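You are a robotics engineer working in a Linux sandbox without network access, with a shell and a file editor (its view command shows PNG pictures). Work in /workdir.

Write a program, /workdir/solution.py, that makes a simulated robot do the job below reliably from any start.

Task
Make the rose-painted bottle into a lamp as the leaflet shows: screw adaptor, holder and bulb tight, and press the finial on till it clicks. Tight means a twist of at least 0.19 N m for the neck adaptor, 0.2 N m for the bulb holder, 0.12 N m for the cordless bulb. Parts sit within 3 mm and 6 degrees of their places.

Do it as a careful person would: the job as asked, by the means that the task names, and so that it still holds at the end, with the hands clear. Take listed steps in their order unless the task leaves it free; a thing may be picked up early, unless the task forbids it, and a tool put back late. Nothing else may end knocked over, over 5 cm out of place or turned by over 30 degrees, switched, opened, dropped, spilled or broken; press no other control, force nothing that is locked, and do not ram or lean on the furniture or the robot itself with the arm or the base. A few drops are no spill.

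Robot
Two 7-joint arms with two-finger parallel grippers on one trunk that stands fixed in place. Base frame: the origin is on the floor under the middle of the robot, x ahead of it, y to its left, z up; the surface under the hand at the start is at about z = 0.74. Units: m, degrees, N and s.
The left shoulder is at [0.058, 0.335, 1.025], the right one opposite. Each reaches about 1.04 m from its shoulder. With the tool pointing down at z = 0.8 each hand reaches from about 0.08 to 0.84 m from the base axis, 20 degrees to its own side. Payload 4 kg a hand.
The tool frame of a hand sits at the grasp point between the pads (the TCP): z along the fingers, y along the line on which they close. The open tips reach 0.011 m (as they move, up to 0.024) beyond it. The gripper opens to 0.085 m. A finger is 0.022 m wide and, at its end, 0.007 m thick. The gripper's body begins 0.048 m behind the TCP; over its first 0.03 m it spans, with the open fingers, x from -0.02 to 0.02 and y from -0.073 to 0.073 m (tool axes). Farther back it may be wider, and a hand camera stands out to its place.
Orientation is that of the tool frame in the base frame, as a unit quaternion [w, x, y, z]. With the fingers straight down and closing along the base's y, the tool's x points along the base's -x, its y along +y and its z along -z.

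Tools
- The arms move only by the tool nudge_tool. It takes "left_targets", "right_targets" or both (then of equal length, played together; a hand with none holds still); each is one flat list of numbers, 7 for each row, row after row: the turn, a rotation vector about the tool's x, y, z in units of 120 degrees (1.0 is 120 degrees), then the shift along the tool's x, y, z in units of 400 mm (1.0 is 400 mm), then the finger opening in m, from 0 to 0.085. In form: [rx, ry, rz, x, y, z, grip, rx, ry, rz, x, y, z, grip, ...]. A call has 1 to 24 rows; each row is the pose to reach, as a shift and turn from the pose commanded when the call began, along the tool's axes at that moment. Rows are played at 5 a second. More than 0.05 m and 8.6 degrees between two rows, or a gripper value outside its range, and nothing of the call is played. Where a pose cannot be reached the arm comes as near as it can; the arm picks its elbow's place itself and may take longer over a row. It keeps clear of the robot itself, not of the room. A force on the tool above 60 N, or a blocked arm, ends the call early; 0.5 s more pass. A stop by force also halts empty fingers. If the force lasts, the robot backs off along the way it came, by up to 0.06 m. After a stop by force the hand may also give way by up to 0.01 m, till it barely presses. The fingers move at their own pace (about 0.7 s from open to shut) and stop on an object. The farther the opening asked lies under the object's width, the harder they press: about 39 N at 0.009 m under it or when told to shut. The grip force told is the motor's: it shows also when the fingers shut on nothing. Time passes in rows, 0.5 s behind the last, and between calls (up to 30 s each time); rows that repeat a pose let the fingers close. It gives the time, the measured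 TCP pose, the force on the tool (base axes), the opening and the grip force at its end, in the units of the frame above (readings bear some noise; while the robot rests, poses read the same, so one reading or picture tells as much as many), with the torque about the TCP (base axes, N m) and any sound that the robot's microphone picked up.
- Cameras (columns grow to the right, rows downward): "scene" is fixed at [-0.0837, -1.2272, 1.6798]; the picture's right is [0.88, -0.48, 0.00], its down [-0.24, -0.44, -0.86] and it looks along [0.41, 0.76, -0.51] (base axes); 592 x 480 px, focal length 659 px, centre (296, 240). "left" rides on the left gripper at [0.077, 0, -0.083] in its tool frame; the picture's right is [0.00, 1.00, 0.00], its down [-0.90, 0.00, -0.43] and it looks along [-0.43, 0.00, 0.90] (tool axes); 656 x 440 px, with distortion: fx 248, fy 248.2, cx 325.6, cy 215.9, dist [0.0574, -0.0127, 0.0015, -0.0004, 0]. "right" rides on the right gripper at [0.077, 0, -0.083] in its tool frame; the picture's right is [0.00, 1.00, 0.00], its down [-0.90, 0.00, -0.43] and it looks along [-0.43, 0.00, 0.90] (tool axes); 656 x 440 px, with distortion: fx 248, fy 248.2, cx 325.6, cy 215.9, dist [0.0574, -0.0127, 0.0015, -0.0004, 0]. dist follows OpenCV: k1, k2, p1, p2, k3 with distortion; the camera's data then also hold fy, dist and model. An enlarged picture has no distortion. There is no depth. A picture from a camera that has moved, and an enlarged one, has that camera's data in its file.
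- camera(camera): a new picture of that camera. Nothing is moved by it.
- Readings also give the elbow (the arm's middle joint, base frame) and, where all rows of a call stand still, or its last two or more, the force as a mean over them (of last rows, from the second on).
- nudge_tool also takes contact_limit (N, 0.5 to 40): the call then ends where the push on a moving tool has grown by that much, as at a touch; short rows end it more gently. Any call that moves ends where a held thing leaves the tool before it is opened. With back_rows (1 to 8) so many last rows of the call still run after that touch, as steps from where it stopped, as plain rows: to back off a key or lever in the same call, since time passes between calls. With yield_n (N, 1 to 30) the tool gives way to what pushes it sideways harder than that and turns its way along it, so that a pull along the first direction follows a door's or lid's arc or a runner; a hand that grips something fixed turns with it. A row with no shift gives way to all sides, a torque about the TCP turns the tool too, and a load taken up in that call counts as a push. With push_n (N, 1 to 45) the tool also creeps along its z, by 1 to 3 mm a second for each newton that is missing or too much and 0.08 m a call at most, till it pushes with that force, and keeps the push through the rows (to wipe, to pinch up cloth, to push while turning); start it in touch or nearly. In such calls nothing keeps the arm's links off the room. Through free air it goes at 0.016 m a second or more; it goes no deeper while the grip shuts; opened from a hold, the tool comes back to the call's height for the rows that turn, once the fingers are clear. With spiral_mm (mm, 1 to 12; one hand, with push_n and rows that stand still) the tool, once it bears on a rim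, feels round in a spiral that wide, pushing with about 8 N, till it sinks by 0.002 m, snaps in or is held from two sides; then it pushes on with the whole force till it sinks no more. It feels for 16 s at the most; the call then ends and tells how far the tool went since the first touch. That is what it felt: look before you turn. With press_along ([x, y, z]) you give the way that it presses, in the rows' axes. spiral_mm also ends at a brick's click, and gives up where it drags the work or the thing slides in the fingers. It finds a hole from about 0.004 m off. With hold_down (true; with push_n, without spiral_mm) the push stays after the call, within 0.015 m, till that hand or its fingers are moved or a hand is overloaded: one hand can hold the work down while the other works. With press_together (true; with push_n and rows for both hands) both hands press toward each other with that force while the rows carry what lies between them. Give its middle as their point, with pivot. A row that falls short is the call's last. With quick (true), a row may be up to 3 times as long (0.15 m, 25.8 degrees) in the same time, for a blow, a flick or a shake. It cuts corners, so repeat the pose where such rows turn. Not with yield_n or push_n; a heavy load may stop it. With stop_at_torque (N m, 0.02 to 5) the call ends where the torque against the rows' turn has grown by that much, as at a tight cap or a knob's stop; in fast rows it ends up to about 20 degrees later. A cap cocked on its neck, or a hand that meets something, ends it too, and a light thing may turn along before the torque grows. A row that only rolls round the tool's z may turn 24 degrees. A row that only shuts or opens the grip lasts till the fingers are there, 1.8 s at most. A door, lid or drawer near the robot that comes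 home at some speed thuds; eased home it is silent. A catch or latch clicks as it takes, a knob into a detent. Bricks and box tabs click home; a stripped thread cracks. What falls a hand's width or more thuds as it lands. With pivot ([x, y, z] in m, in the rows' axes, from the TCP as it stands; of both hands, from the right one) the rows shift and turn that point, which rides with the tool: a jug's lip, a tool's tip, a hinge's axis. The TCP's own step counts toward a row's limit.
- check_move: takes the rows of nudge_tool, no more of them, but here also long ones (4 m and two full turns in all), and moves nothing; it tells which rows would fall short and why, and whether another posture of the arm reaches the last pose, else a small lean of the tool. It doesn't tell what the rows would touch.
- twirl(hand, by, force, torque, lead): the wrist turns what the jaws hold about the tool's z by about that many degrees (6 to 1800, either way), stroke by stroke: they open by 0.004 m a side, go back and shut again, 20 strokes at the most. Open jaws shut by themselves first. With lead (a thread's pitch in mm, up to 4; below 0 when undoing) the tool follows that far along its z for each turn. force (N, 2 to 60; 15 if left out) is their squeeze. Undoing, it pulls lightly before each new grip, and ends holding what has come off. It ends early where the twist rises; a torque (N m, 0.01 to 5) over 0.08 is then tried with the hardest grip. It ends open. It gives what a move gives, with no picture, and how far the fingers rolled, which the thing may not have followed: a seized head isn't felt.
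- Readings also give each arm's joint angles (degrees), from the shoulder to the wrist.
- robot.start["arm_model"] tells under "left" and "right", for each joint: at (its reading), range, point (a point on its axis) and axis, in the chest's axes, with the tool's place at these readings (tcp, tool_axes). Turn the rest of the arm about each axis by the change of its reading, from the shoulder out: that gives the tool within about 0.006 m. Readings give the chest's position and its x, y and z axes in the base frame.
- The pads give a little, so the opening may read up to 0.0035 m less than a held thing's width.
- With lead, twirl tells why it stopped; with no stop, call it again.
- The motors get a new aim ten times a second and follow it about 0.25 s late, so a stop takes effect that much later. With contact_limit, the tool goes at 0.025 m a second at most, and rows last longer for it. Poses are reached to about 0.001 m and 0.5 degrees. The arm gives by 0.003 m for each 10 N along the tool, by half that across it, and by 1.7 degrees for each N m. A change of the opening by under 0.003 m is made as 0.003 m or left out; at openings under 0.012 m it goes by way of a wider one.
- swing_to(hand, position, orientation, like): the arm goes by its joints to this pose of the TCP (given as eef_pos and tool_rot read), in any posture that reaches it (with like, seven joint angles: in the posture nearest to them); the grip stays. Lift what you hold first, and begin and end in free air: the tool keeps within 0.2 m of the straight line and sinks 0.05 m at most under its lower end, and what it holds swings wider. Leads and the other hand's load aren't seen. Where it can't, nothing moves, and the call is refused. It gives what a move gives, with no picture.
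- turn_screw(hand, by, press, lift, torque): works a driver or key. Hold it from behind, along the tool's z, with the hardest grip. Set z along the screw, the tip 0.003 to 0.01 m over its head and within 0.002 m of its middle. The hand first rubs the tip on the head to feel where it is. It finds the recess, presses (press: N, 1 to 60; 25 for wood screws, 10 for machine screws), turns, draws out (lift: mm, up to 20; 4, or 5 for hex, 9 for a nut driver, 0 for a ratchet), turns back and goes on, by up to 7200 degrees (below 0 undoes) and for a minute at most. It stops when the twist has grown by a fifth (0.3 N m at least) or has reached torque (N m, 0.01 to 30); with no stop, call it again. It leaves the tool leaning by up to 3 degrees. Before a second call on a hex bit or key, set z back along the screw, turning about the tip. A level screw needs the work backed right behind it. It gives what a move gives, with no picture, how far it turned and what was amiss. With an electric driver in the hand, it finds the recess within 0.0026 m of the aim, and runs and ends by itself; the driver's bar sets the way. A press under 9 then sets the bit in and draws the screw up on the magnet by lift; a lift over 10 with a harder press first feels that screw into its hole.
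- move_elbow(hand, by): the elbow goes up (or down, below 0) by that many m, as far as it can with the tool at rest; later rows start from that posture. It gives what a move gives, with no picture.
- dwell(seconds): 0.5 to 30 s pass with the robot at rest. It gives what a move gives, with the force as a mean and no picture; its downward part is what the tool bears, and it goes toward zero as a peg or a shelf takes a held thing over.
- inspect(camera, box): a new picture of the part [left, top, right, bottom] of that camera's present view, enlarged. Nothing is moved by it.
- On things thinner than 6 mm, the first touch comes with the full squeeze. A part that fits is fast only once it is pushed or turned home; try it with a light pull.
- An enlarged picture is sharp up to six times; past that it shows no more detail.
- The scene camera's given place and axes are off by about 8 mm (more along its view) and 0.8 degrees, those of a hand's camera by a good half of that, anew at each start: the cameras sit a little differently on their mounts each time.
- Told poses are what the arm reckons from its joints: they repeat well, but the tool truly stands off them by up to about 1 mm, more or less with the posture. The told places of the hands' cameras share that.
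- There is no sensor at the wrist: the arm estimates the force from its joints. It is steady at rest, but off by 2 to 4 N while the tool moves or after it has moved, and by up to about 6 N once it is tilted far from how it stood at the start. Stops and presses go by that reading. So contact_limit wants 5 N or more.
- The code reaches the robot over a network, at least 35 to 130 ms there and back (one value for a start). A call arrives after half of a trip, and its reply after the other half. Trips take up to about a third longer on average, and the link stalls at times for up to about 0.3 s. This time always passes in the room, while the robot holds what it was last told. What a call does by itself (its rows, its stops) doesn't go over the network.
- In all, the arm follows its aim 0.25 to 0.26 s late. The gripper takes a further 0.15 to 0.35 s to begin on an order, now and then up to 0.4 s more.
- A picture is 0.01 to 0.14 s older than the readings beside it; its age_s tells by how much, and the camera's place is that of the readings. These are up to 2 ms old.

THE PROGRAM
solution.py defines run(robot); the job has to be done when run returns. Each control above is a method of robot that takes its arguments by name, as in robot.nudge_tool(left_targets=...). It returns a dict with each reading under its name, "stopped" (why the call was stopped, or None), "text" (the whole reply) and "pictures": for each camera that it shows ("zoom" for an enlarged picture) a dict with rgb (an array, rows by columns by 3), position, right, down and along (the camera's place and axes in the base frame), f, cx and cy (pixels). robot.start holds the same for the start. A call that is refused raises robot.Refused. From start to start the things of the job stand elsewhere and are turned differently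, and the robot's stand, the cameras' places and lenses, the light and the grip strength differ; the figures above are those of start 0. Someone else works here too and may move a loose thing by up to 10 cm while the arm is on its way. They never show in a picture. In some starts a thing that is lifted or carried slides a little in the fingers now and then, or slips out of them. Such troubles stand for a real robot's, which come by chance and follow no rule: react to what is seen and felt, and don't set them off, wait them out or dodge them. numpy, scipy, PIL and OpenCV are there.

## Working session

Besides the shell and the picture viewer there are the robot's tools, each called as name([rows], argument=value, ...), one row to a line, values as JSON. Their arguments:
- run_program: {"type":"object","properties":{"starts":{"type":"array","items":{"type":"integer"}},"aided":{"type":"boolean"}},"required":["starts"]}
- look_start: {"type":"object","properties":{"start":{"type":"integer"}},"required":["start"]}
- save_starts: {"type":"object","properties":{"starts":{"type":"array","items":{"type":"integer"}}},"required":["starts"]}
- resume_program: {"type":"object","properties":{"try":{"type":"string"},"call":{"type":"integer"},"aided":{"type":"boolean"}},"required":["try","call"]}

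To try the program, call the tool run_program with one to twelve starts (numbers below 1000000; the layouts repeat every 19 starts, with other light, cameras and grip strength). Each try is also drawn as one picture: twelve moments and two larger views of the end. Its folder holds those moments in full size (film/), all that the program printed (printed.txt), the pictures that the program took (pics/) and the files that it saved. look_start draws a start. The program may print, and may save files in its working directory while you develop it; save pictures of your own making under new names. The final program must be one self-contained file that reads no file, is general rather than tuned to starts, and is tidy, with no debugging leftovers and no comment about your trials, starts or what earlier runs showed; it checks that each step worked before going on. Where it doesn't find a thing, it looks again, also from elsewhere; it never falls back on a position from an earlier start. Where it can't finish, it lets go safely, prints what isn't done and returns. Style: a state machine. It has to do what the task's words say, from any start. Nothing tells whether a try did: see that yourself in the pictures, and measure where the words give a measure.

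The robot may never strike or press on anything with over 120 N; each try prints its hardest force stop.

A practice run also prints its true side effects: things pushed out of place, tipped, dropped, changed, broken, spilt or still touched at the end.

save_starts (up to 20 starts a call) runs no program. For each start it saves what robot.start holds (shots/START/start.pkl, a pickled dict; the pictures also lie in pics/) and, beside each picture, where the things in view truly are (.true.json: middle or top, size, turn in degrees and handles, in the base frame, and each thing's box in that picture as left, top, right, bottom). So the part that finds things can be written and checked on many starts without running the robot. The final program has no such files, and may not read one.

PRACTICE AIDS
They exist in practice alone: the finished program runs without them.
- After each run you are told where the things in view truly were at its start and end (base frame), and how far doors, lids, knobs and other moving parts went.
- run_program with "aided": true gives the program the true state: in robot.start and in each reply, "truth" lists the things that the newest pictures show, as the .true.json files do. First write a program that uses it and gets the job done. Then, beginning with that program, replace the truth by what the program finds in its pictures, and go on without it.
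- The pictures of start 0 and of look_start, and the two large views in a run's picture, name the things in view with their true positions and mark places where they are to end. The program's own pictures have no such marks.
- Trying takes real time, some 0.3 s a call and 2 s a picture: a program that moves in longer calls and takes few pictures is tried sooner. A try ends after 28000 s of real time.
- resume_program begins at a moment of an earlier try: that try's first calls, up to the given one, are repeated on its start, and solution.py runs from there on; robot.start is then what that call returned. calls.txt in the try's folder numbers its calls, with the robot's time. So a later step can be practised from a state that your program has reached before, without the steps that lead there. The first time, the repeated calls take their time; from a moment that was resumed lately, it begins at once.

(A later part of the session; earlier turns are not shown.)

```bash
cd /workdir && cat src/d_vision.py dev/off.py dev/kin.py dev/base.py dev/h2.py dev/e3.py
```

```text
# ---------------------------------------------------------------- pictures and model fits

class View:
    """One picture without distortion, with the camera's pose and the solids that move with the camera."""

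    def __init__(self, picture, camera, tool=None, own=()):
        self.rgb = np.asarray(picture['rgb'])
        self.f, self.centre = picture['f'], np.array([picture['cx'], picture['cy']]) - 0.5
        self.size = np.array(self.rgb.shape[1::-1])
        self.camera, self.tool, self.own = camera, tool, list(own)
        smooth = cv2.GaussianBlur(self.rgb.astype(np.float32), (0, 0), 0.8)
        level = smooth.mean(-1) + 30
        self.features = np.dstack([0.6 * np.log(level), (smooth[..., 0] - smooth[..., 1]) / level,
                                   (smooth[..., 1] - smooth[..., 2]) / level])

    def project(self, points):
        local = apply(inv(self.camera), points)
        return self.centre + self.f * local[..., :2] / np.maximum(local[..., 2:], 1e-3)

    def ray(self, pixels):
        pixels = np.asarray(pixels, float)
        return unit(np.concatenate([(pixels - self.centre) / self.f, np.ones_like(pixels[..., :1])], -1) @ self.camera[:3, :3].T)

    def at_height(self, pixels, z):
        ray, eye = self.ray(pixels), self.camera[:3, 3]
        return eye + ray * (z - eye[2]) / np.minimum(ray[..., 2:], -1e-3)

    def within(self, pixels, border=3):
        return ((pixels > border) & (pixels < self.size - 1 - border)).all(-1)


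def sample(image, pixels):
    pixels = np.asarray(pixels, np.float32)
    rows = pixels.reshape(len(pixels), -1, 2)
    return cv2.remap(image, rows, None, cv2.INTER_LINEAR, borderMode=cv2.BORDER_REPLICATE).reshape(pixels.shape[:-1] + image.shape[2:])


def contour(body, view, others, count):
    """Points along the visible edges of a body, their outward normals in the picture, and which bound the outline."""
    eye, parts = view.camera[:3, 3], []
    for solid, T in body:
        a, b, out, rim = solid.edges(apply(inv(T), eye))
        parts.append((apply(T, a), apply(T, b), out @ T[:3, :3].T, rim))
    a, b, out, rim = (np.concatenate(column) for column in zip(*parts))
    span = view.project(b) - view.project(a)
    length = norm(span) * (view.within(view.project(a), -200) | view.within(view.project(b), -200))
    ends = np.cumsum(length)
    stations = np.arange(0.5, min(count, ends[-1] / 2)) * max(ends[-1] / count, 2)
    k = np.minimum(np.searchsorted(ends, stations), len(ends) - 1)
    points = b[k] + (a - b)[k] * ((ends[k] - stations) / np.maximum(length[k], 1e-9))[:, None]
    normals = unit(span[k][:, ::-1] * (1, -1))
    pixels = view.project(points)
    normals *= np.copysign(1, ((view.project(points + 1e-4 * out[k]) - pixels) * normals).sum(-1))[:, None]
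    keep = view.within(pixels)
    keep[keep] = ~hidden(body + view.own + list(others), points[keep], eye)
    return points[keep], normals[keep], rim[k][keep]


def find_edges(view, pixels, normals, reach, tone=None):
    """For each point the offset (pixels) along its normal to the likeliest edge, and that edge's strength (0 to 1).
    With a tone map, an edge counts more where the part's own colour ends at it."""
    step = np.maximum(reach / 5, 0.7)[:, None]
    offsets = np.arange(-13, 14) * step
    side = (normals[:, ::-1] * (1, -1))[:, None, None] * np.array([-1.5, 0, 1.5])[:, None]
    grid = (pixels[:, None] + offsets[..., None] * normals[:, None])[:, :, None] + side
    line = sample(view.features, grid).mean(2)
    slope = norm(line[:, 2:] - line[:, :-2]) / np.minimum(2 * step, 3)
    left, middle, right = slope[:, :-2], slope[:, 1:-1], slope[:, 2:]
    strength = middle ** 2 / (middle ** 2 + 0.022 ** 2) * ((middle >= left) & (middle >= right))
    liking = strength * (1 + 0.15 * np.log(middle / 0.022 + 1))
    if tone is not None:
        own = sample(tone[0], grid[:, :, 1])
        liking = liking * np.where(tone[1][:, None], 0.3 + np.clip(own[:, :-4] - own[:, 4:], -0.2, 0.7), 1)
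    offsets = offsets[:, 2:-2] + step * np.clip(0.5 * (left - right) / np.minimum(left + right - 2 * middle, -1e-9), -1, 1)
    best = (liking * np.exp(-0.5 * (offsets / reach[:, None]) ** 2)).argmax(1)
    rows = np.arange(len(best))
    return offsets[rows, best], strength[rows, best]


class Fit:
    """A fitted pose, the share of the expected outline that was found on edges, and the spread (m) left in the position."""

    def __init__(self, T, score, points, spread):
        self.pose, self.score, self.points, self.spread = T, score, points, spread


def fit(body, start, views, slack, tilt, reach=3 * MM, others=(), colour=None, about=None, count=220, passes=7):
    """Fits the pose of a body to the edges in the views. The pose may leave the start by about slack (m, along
    the base axes) and tilt (degrees, about them); reach is how far off the edges may be at first."""
    T, score, total = start, 0.0, 0
    about = np.zeros(3) if about is None else about
    prior = np.diag(1 / np.concatenate([np.broadcast_to(slack, 3), np.radians(np.broadcast_to(tilt, 3))]) ** 2)
    H = prior
    for turn in range(passes):
        centre, rows = apply(T, about), []
        for view in views:
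            points, normals, rim = contour(moved(body, T), view, others, count)
            if len(points) < 4:
                continue
            local = apply(inv(view.camera), points)
            scale = view.f / local[:, 2]
            fine = np.maximum(1.2, 0.25 * MM * scale)
            width = fine * np.maximum(reach * scale / fine, 1) ** max(1 - turn / (passes - 2), 0)
            offset, strength = find_edges(view, view.project(points), normals, width, colour and (view.tone(colour), rim))
            lever = np.c_[normals, -(normals * local[:, :2]).sum(1) / local[:, 2]] @ view.camera[:3, :3].T * scale[:, None]
            rows.append(np.c_[lever, np.cross(points - centre, lever), offset, strength * np.where(rim, 1, 0.6), width, fine, rim])
        if not rows:
            return Fit(T, 0.0, 0, 1.0)
        rows = np.concatenate(rows)
        J, (offset, strength, width, fine, rim) = rows[:, :6], rows[:, 6:].T
        drift = np.r_[centre - apply(start, about), np.radians(rotvec(T[:3, :3] @ start[:3, :3].T))]
        step = np.zeros(6)
        for scale in (1.0, 0.6, 0.4):
            weight = strength / (1 + ((offset - J @ step) / (scale * width)) ** 2) ** 2 / (4 * width * fine)
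            H = J.T @ (J * weight[:, None]) + prior
            step = np.linalg.solve(H, J.T @ (weight * offset) - prior @ drift)
        T = shifted(turned(T, rot(step[3:], np.degrees(norm(step[3:]))), centre), step[:3])
        total = int(rim.sum())
        score = float((rim * strength * np.exp(-0.5 * ((offset - J @ step) / fine) ** 2)).sum() / max(total, 1))
    return Fit(T, score, total, float(np.sqrt(np.linalg.eigvalsh(np.linalg.inv(H)[:3, :3]).max())))


import glob,pickle,json,time,sys,os
for f in sorted(glob.glob('/workdir/src/*.py')): exec(compile(open(f).read(),f,'exec'))
np.set_printoptions(precision=4, suppress=True, linewidth=170)
def told(p): return pose(p['position'],Rotation.from_matrix(np.array([p['right'],p['down'],p['along']]).T).as_matrix())
NOM=pose((0.0768,0,-0.0824),Rotation.from_matrix(np.array([[0,1,0],[-0.9030,0,-0.4296],[-0.4296,0,0.9030]]).T).as_matrix())
def fixT(x): return pose(np.array(x[3:6])*MM,Rotation.from_rotvec(np.array(x[:3])*1e-3).as_matrix())
def survey_log(s): return pickle.load(open(glob.glob(f'/workdir/runs/0[01][089]_start{s}/log.pkl')[-1],'rb'))
def loadpic(path):
    p=json.load(open(path+'.json')); p['rgb']=cv2.imread(path+'.png')[...,::-1].copy(); return p
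def overlay(view,body,others=(),img=None,col=(255,0,0),gamma=1.0,count=500):
    im=(255*(view.rgb/255.)**gamma).astype(np.uint8) if img is None else img
    pts,n,rim=contour(body,view,others,count)
    for p,r in zip(view.project(pts),rim): cv2.circle(im,(int(round(p[0])),int(round(p[1]))),0,col if r else (0,255,255),-1)
    return im
def mont(ims,cols,path='/workdir/view/a.png',sc=1.0):
    L=[cv2.resize(i,None,fx=sc,fy=sc,interpolation=cv2.INTER_AREA) if sc!=1 else i for i in ims]
    h=max(i.shape[0] for i in L); w=max(i.shape[1] for i in L)
    L=[cv2.copyMakeBorder(i,0,h-i.shape[0],0,w-i.shape[1],0) for i in L]
    while len(L)%cols: L.append(np.zeros_like(L[0]))
    cv2.imwrite(path,np.vstack([np.hstack(L[i:i+cols]) for i in range(0,len(L),cols)])[...,::-1])
def truth(s):
    seen={}
    for cam in ['scene','left','right']:
        for t in json.load(open(f'/workdir/shots/{s}/pics/000_{cam}.true.json'))['things']: seen[(t['name'],tuple(t['centre']))]=t
    out=list(seen.values())
    if s==6: out.append(dict(name='wooden bead',centre=[0.223,0.17,0.749],tilt=25,yaw=0))
    return out
def rot(axis, deg):
    return Rot.from_rotvec(np.radians(deg) * np.asarray(axis, float)).as_matrix()


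def turns(k, a):
    """Rotations about coordinate axis k by the angles a (radians, any shape)."""
    i, j = (k + 1) % 3, (k + 2) % 3
    R = np.zeros(np.shape(a) + (3, 3))
    R[..., k, k] = 1
    R[..., i, i] = R[..., j, j] = np.cos(a)
    R[..., j, i] = np.sin(a)
    R[..., i, j] = -np.sin(a)
    return R


def unit(v):
    v = np.asarray(v, float)
    return v / np.maximum(np.linalg.norm(v, axis=-1, keepdims=True), 1e-12)


class Chain:
    """Kinematics of one arm. Stretched upright, its joints turn about z, y, z, y, z, y, z."""
    AXES = (2, 1, 2, 1, 2, 1, 2)

    def __init__(self, model, chest):
        R, t, points, signs = np.eye(3), np.zeros(3), [], []
        for at, p, a, k in zip(model['at'], model['point'], model['axis'], self.AXES):
            p, a = np.array(p), unit(a)
            points.append(R @ p + t)
            signs.append(np.sign((R @ a)[k]))
            Q = rot(a, -at)
            R, t = R @ Q, R @ (p - Q @ p) + t
        self.points = np.array(points + [R @ model['tcp'] + t]) + chest
        self.signs = np.array(signs)
        self.tool = R @ np.array(model['tool_axes']).T
        self.low, self.high = np.array(model['range']).T
        self.shoulder = np.array([*self.points[0, :2], self.points[1, 2]])
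        self.upper, self.fore, self.hand = np.diff(self.points[[1, 3, 5, 7], 2])

    def forward(self, q):
        """Joint points (..., 8, 3; the last is the TCP) and tool rotation for angles in degrees."""
        a = np.radians(q) * self.signs
        R, P = np.eye(3), [np.broadcast_to(self.points[0], a.shape[:-1] + (3,))]
        for i, k in enumerate(self.AXES):
            R = R @ turns(k, a[..., i])
            P.append(P[-1] + R @ (self.points[i + 1] - self.points[i]))
        return np.stack(P, -2), R @ self.tool

    def _solve(self, wrist, R, swivel, s1, s5):
        v = wrist - self.shoulder
        d = np.linalg.norm(v, axis=-1)
        c = (d ** 2 - self.upper ** 2 - self.fore ** 2) / (2 * self.upper * self.fore)
        bend = np.arccos(np.clip(c, -1, 1))
        lift = np.arctan2(self.fore * np.sin(bend), self.upper + self.fore * np.cos(bend))
        n = v / d[..., None]
        side = unit(np.cross(UP, n))
        out = np.cos(swivel)[..., None] * np.cross(n, side) + np.sin(swivel)[..., None] * side
        z = np.cos(lift)[..., None] * n + np.sin(lift)[..., None] * out
        y = np.cross(out, n)
        upper = np.stack([np.cross(y, z), y, z], -1)
        rest = np.swapaxes(upper @ turns(1, bend), -1, -2) @ R @ self.tool.T

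        def zyz(M, s):
            return [np.arctan2(s * M[..., 1, 2], s * M[..., 0, 2]), s * np.arccos(np.clip(M[..., 2, 2], -1, 1)),
                    np.arctan2(s * M[..., 2, 1], -s * M[..., 2, 0])]
        return np.degrees(np.stack(zyz(upper, s1) + [bend] + zyz(rest, s5), -1)) * self.signs

    def inverse(self, p, R, swivel, s1=1.0, s5=1.0):
        """Angles for a tool pose, an elbow swivel (radians from straight up) and a shoulder and wrist branch.
        All arguments broadcast. Also gives the room to the nearest joint limit in degrees (below 0: no solution)."""
        shape = np.broadcast_shapes(p.shape[:-1], R.shape[:-2], np.shape(swivel), np.shape(s1), np.shape(s5))
        swivel = np.broadcast_to(swivel, shape)
        wrist = np.broadcast_to(p - self.hand * R[..., 2], shape + (3,))
        for _ in range(3):
            q = self._solve(wrist, R, swivel, s1, s5)
            miss = p - self.forward(q)[0][..., 7, :]
            wrist = wrist + miss
        room = np.minimum(q - self.low, self.high - q).min(-1)
        return q, np.where(np.linalg.norm(miss, axis=-1) < 0.003, room, -1.0)

    def branch(self, q):
        """The swivel and the two branch signs of a posture."""
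        P = self.forward(np.asarray(q, float))[0]
        a = np.radians(q) * self.signs
        z = turns(2, a[0]) @ turns(1, a[1]) @ UP
        n = unit(self.upper * z + self.fore * turns(2, a[0]) @ turns(1, a[1]) @ turns(2, a[2]) @ turns(1, a[3]) @ UP)
        side = unit(np.cross(UP, n))
        return np.arctan2(z @ side, z @ np.cross(n, side)), np.copysign(1, a[1]), np.copysign(1, a[5])
UP=np.array([0,0,1.])
import numpy as np, cv2, time
from scipy.spatial.transform import Rotation as Rot
np.set_printoptions(precision=4, suppress=True, linewidth=160)
def q2R(q): return Rot.from_quat([q[1],q[2],q[3],q[0]]).as_matrix()
def R2q(R):
    x,y,z,w=Rot.from_matrix(R).as_quat(); return [float(w),float(x),float(y),float(z)]
DOWN=np.diag([-1.,1,-1])
def Rx(a): return Rot.from_euler('x',a,degrees=True).as_matrix()
def Ry(a): return Rot.from_euler('y',a,degrees=True).as_matrix()
def Rz(a): return Rot.from_euler('z',a,degrees=True).as_matrix()
CAM_P=np.array([0.077,0,-0.083]); CAM_A=np.array([-0.43,0,0.903])
class H:
    def __init__(s,robot):
        s.robot=robot; s.r=robot.start; s.grip={'left':0.085,'right':0.085}
    def pose(s,h): return np.array(s.r[h+'_eef_pos']), q2R(s.r[h+'_tool_rot'])
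    def show(s,h,tag=''):
        r=s.r; print(tag,'t',r['t'],'p',r[h+'_eef_pos'],'F',r[h+'_ft_force'],'M',r[h+'_moment'],'o',r[h+'_opening'],'g',r[h+'_grip_force'],'q',r[h+'_joint angles'],'stop',r['stopped'], s.extra())
    def extra(s):
        return [l for l in s.r['text'].split('\n') if not l.startswith(('left_','right_','chest','t:')) and 'joints allow' not in l]
    def go(s,h,p,R=None,grip=None,step=0.04,rot=8,hold=0,**kw):
        if grip is not None: s.grip[h]=grip
        while True:
            p0,R0=s.pose(h)
            R1=R0 if R is None else R
            d=R0.T@(np.array(p)-p0); w=Rot.from_matrix(R0.T@R1).as_rotvec(degrees=True)
            n=max(1,int(np.ceil(max(np.linalg.norm(d)/step,np.linalg.norm(w)/rot))))
            m=min(n,24-hold); rows=[]
            for i in list(range(1,m+1))+[m]*hold:
                rows+=[*(w*i/n/120),*(d*i/n/0.4),s.grip[h]]
            s.r=s.robot.nudge_tool(**{h+'_targets':[float(x) for x in rows]},**kw)
            if m==n or s.r['stopped']: return s.r
    def rel(s,h,d=(0,0,0),w=(0,0,0),grip=None,n=1,hold=0,**kw):
        if grip is not None: s.grip[h]=grip
        p0,R0=s.pose(h); d=R0.T@np.array(d,float); w=R0.T@np.array(w,float); rows=[]
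        for i in list(range(1,n+1))+[n]*hold: rows+=[*(w*i/n/120),*(d*i/n/0.4),s.grip[h]]
        s.r=s.robot.nudge_tool(**{h+'_targets':[float(x) for x in rows]},**kw); return s.r
    def swing(s,h,p,R,**kw):
        s.r=s.robot.swing_to(hand=h,position=[float(x) for x in p],orientation=R2q(R),**kw); return s.r
    def zoom(s,h,X,size):
        p,R=s.pose(h); c=p+R@CAM_P; v=R.T@(np.array(X)-c)
        z=v@CAM_A; u=325.6+248*v[1]/z; w=215.9+248*(v@np.array([-0.903,0,-0.43]))/z
        hw=max(55,248*size/2/z*1.48); hh=hw/1.48
        u=min(max(u,hw),656-hw); w=min(max(w,hh),440-hh)
        r=s.robot.inspect(camera=h,box=[int(u-hw),int(w-hh),int(u+hw),int(w+hh)])
        return r
    def lookpose(s,X,R,dist): return np.array(X)-R@(CAM_P+CAM_A*dist)
import pickle
class H2(H):
    def __init__(s,robot):
        super().__init__(robot)
        s.ch={h:Chain(robot.start['arm_model'][h],np.array(robot.start['chest position'])) for h in ('left','right')} if 'arm_model' in robot.start else None
        s.log=[]
    def q(s,h): return np.array(s.r[h+'_joint angles'])
    def best(s,h,p,R,sw0=None):
        if sw0 is None: sw0=25 if h=='left' else -25
        sw=np.radians(np.arange(-80,81,10))
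        q,room=s.ch[h].inverse(np.array(p,float),R,sw[:,None],1.0,np.array([1.,-1]))
        cost=np.abs(q-s.q(h)).sum(-1)*0.1+np.abs(np.degrees(sw)[:,None]-sw0)*0.5+3*np.maximum(0,20-room)+1e6*(room<2)
        i=np.unravel_index(cost.argmin(),cost.shape)
        return q[i] if cost[i]<1e5 else None
    def to(s,h,p,R,sw0=None):
        q=s.best(h,p,R,sw0)
        if q is None: print('unreachable',h,p); return False
        try: s.swing(h,p,R,like=[float(x) for x in q])
        except s.robot.Refused as e: print('refused',e); return False
        return True
    def shot(s,h,box,tag=''):
        r=s.robot.inspect(camera=h,box=[int(b) for b in box]); z=r['pictures']['zoom']
        s.log.append(dict(tag=tag,hand=h,pic=z,box=box,read={k:v for k,v in s.r.items() if k!='pictures'})); return z
    def save(s,name='log.pkl'): pickle.dump(s.log,open(name,'wb'))
def run(robot):
    t0=time.time()
    h=H2(robot)
    h.log.append(dict(tag='start',start={k:v for k,v in robot.start.items() if k!='pictures'}))
    for hand,sg in (('left',1),('right',-1)):
        p,_=h.pose(hand); h.go(hand,[p[0],p[1],max(p[2],1.08)])
    h.go('left',[0.4,0.5,1.1])
    for hand,sg in (('right',-1),('left',1)):
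        for k,(x,y,yaw,tilt) in enumerate([(0.42,0.10,0,-10),(0.70,0.08,0,15),(0.62,0.32,45,0),(0.45,0.32,100,-10),(0.42,0.12,170,-5)]):
            R=Rz(yaw*sg)@Ry(-tilt)@DOWN
            a=R@unit([-0.43+0.903*0.36,0,0.903+0.43*0.36])
            p=np.array([x,y*sg,0.75])-a*0.42/-a[2]-R@CAM_P
            h.go(hand,p,R,step=0.049,rot=8.5,hold=1)
            z=h.shot(hand,[106,0,546,298],'survey')
            if k==0:
                h.shot(hand,[150,235,270,365],'fingL'); h.shot(hand,[381,235,501,365],'fingR'); h.shot(hand,[150,200,500,436],'fing')
            if k==9:
                print(hand,(h.pose(hand)[0]-p).round(3),h.r[hand+'_joint angles'],h.r['t'],round(time.time()-t0))
        if hand=='right': h.go(hand,[0.35,0.5*sg,1.1])
    h.save()
```

View /workdir/start0/pics/000_scene.png

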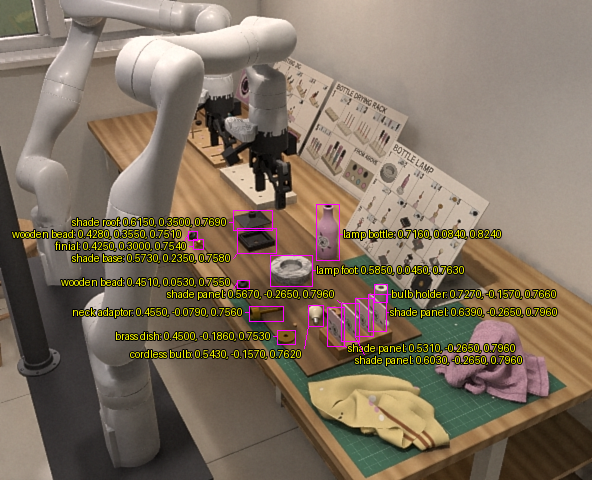

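```bash
cd /workdir && cat dev/mont.py; P=runs/005_start0/pics; ls $P | head -20; python dev/mont.py view/a.png 3 0.9 $P/003_zoom.png $P/017_zoom.png $P/031_zoom.png $P/006_zoom.png $P/019_zoom.png $P/033_zoom.png $P/008_zoom.png $P/021_zoom.png $P/036_zoom.png; cat shots/0/pics/000_scene.true.json | head -c 3500
```

```text
import sys,cv2,numpy as np
out=sys.argv[1]; cols=int(sys.argv[2]); sc=float(sys.argv[3]); fs=sys.argv[4:]
L=[]
for f in fs:
    im=cv2.imread(f); im=cv2.resize(im,None,fx=sc,fy=sc,interpolation=cv2.INTER_AREA)
    cv2.putText(im,f.split('/')[-1][:-4],(3,14),0,0.5,(0,0,255),1); L.append(im)
h=max(i.shape[0] for i in L); w=max(i.shape[1] for i in L)
L=[cv2.copyMakeBorder(i,0,h-i.shape[0],0,w-i.shape[1],0) for i in L]
while len(L)%cols: L.append(np.zeros_like(L[0]))
cv2.imwrite(out,np.vstack([np.hstack(L[i:i+cols]) for i in range(0,len(L),cols)]))
000_left.json
000_left.png
000_right.json
000_right.png
000_scene.json
000_scene.png
003_zoom.json
003_zoom.png
006_zoom.json
006_zoom.png
008_zoom.json
008_zoom.png
010_zoom.json
010_zoom.png
012_zoom.json
012_zoom.png
014_zoom.json
014_zoom.png
017_zoom.json
017_zoom.png
{"time_s": 0.0, "things": [{"name": "lamp foot", "centre": [0.585, 0.045, 0.763], "size": [0.11, 0.11, 0.028], "yaw": -90.0, "tilt": 0, "foot_top_z": [0.749, 0.777], "box": [270, 255, 312, 286]}, {"name": "lamp bottle", "centre": [0.716, 0.084, 0.824], "size": [0.058, 0.058, 0.15], "yaw": 62.0, "tilt": 0, "foot_top_z": [0.749, 0.899], "box": [316, 204, 339, 260]}, {"name": "brass dish", "centre": [0.45, -0.186, 0.753], "size": [0.042, 0.042, 0.009], "yaw": 21.0, "tilt": 0, "foot_top_z": [0.749, 0.758], "box": [277, 330, 295, 344]}, {"name": "wooden bead", "centre": [0.451, 0.053, 0.755], "size": [0.029, 0.029, 0.013], "yaw": 43.0, "tilt": 0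, "foot_top_z": [0.749, 0.762], "box": [237, 280, 249, 288]}, {"name": "wooden bead", "centre": [0.67, -0.251, 0.755], "size": [0.029, 0.029, 0.013], "yaw": -93.0, "tilt": 0, "foot_top_z": [0.749, 0.762]}, {"name": "wooden bead", "centre": [0.428, 0.355, 0.751], "size": [0.029, 0.029, 0.013], "yaw": -107.0, "tilt": 41, "foot_top_z": [0.734, 0.769], "box": [188, 231, 197, 240]}, {"name": "shade base", "centre": [0.573, 0.235, 0.758], "size": [0.082, 0.082, 0.018], "yaw": -90.0, "tilt": 0, "foot_top_z": [0.749, 0.767], "box": [237, 228, 276, 253]}, {"name": "shade panel", "centre": [0.531, -0.265, 0.796], "size": [0.064, 0.003, 0.088], "yaw": -90.0, "tilt": 0, "foot_top_z": [0.752, 0.84], "box": [327, 307, 344, 346]}, {"name": "shade panel", "centre": [0.567, -0.265, 0.796], "size": [0.064, 0.003, 0.088], "yaw": -90.0, "tilt": 0, "foot_top_z": [0.752, 0.84], "box": [341, 303, 359, 341]}, {"name": "shade panel", "centre": [0.603, -0.265, 0.796], "size": [0.064, 0.003, 0.088], "yaw": -90.0, "tilt": 0, "foot_top_z": [0.752, 0.84], "box": [355, 298, 373, 336]}, {"name": "shade panel", "centre": [0.639, -0.265, 0.796], "size": [0.064, 0.003, 0.088], "yaw": -90.0, "tilt": 0, "foot_top_z": [0.752, 0.84], "box": [368, 294, 386, 331]}, {"name": "shade roof", "centre": [0.615, 0.35, 0.769], "size": [0.088, 0.088, 0.041], "yaw": -90.0, "tilt": 0, "foot_top_z": [0.749, 0.79], "box": [233, 210, 272, 230]}, {"name": "neck adaptor", "centre": [0.455, -0.079, 0.756], "size": [0.035, 0.035, 0.08], "yaw": -92.0, "tilt": 93, "foot_top_z": [0.729, 0.783], "box": [249, 306, 283, 321]}, {"name": "bulb holder", "centre": [0.727, -0.157, 0.766], "size": [0.03, 0.03, 0.034], "yaw": 51.0, "tilt": 0, "foot_top_z": [0.749, 0.783], "box": [374, 284, 387, 302]}, {"name": "cordless bulb", "centre": [0.543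, -0.157, 0.762], "size": [0.035, 0.035, 0.05], "yaw": -142.0, "tilt": 72, "foot_top_z": [0.735, 0.789], "box": [308, 305, 323, 326]}, {"name": "finial", "centre": [0.425, 0.3, 0.754], "size": [0.02, 0.02, 0.025], "yaw": 179.0, "tilt": 52, "foot_top_z": [0.738, 0.77], "box": [193, 239, 203, 249]}]}
```

View /workdir/view/a.png

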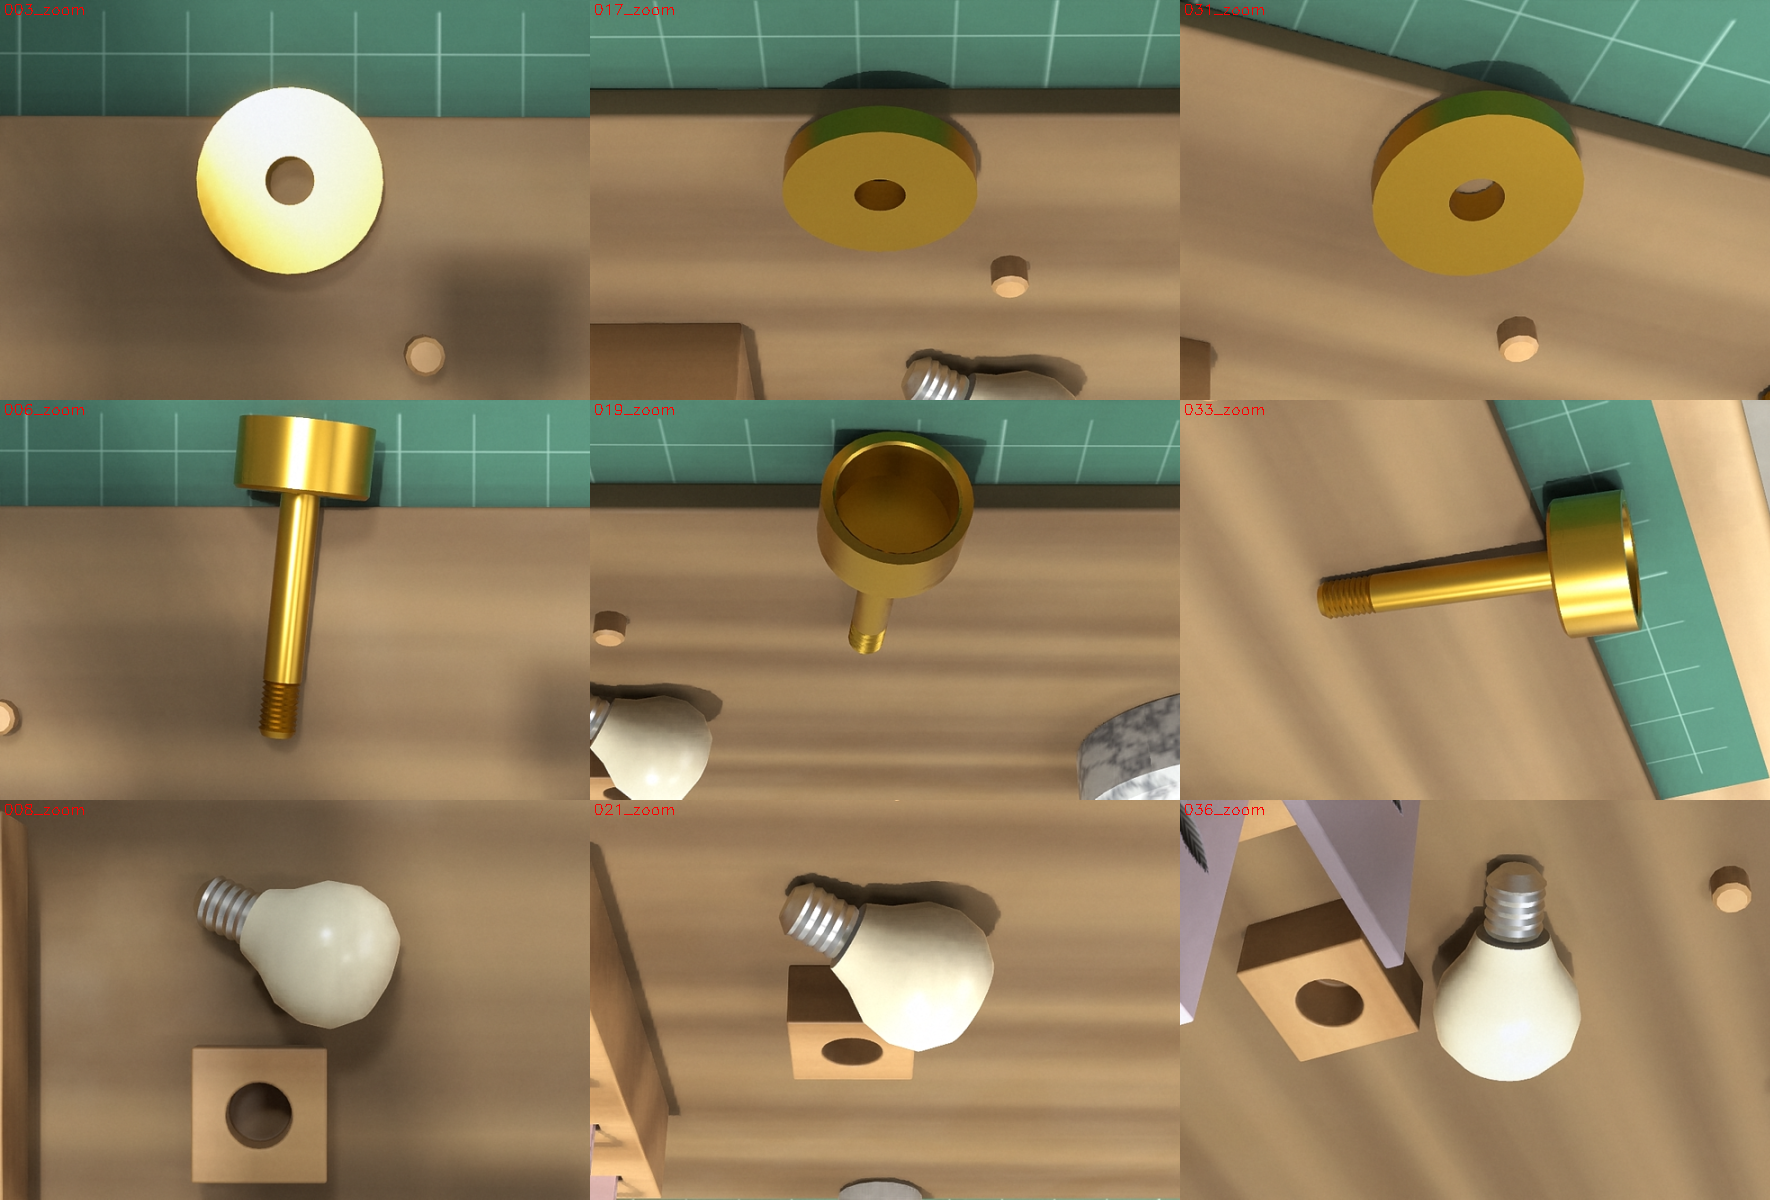

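```bash
cd /workdir && P=runs/005_start0/pics; python dev/mont.py view/a.png 3 0.9 $P/010_zoom.png $P/024_zoom.png $P/038_zoom.png $P/012_zoom.png $P/026_zoom.png $P/040_zoom.png $P/014_zoom.png $P/028_zoom.png $P/074_zoom.png;  python dev/mont.py view/b.png 3 0.9 $P/046_zoom.png $P/055_zoom.png $P/064_zoom.png $P/048_zoom.png $P/058_zoom.png $P/076_zoom.png $P/051_zoom.png $P/060_zoom.png $P/069_zoom.png $P/053_zoom.png $P/062_zoom.png $P/071_zoom.png; ls $P | grep png | tr '\n' ' '
```

```text
000_left.png 000_right.png 000_scene.png 003_zoom.png 006_zoom.png 008_zoom.png 010_zoom.png 012_zoom.png 014_zoom.png 017_zoom.png 019_zoom.png 021_zoom.png 024_zoom.png 026_zoom.png 028_zoom.png 031_zoom.png 033_zoom.png 036_zoom.png 038_zoom.png 040_zoom.png 042_zoom.png 046_zoom.png 048_zoom.png 051_zoom.png 053_zoom.png 055_zoom.png 058_zoom.png 060_zoom.png 062_zoom.png 064_zoom.png 067_zoom.png 069_zoom.png 071_zoom.png 074_zoom.png 076_zoom.png 
```

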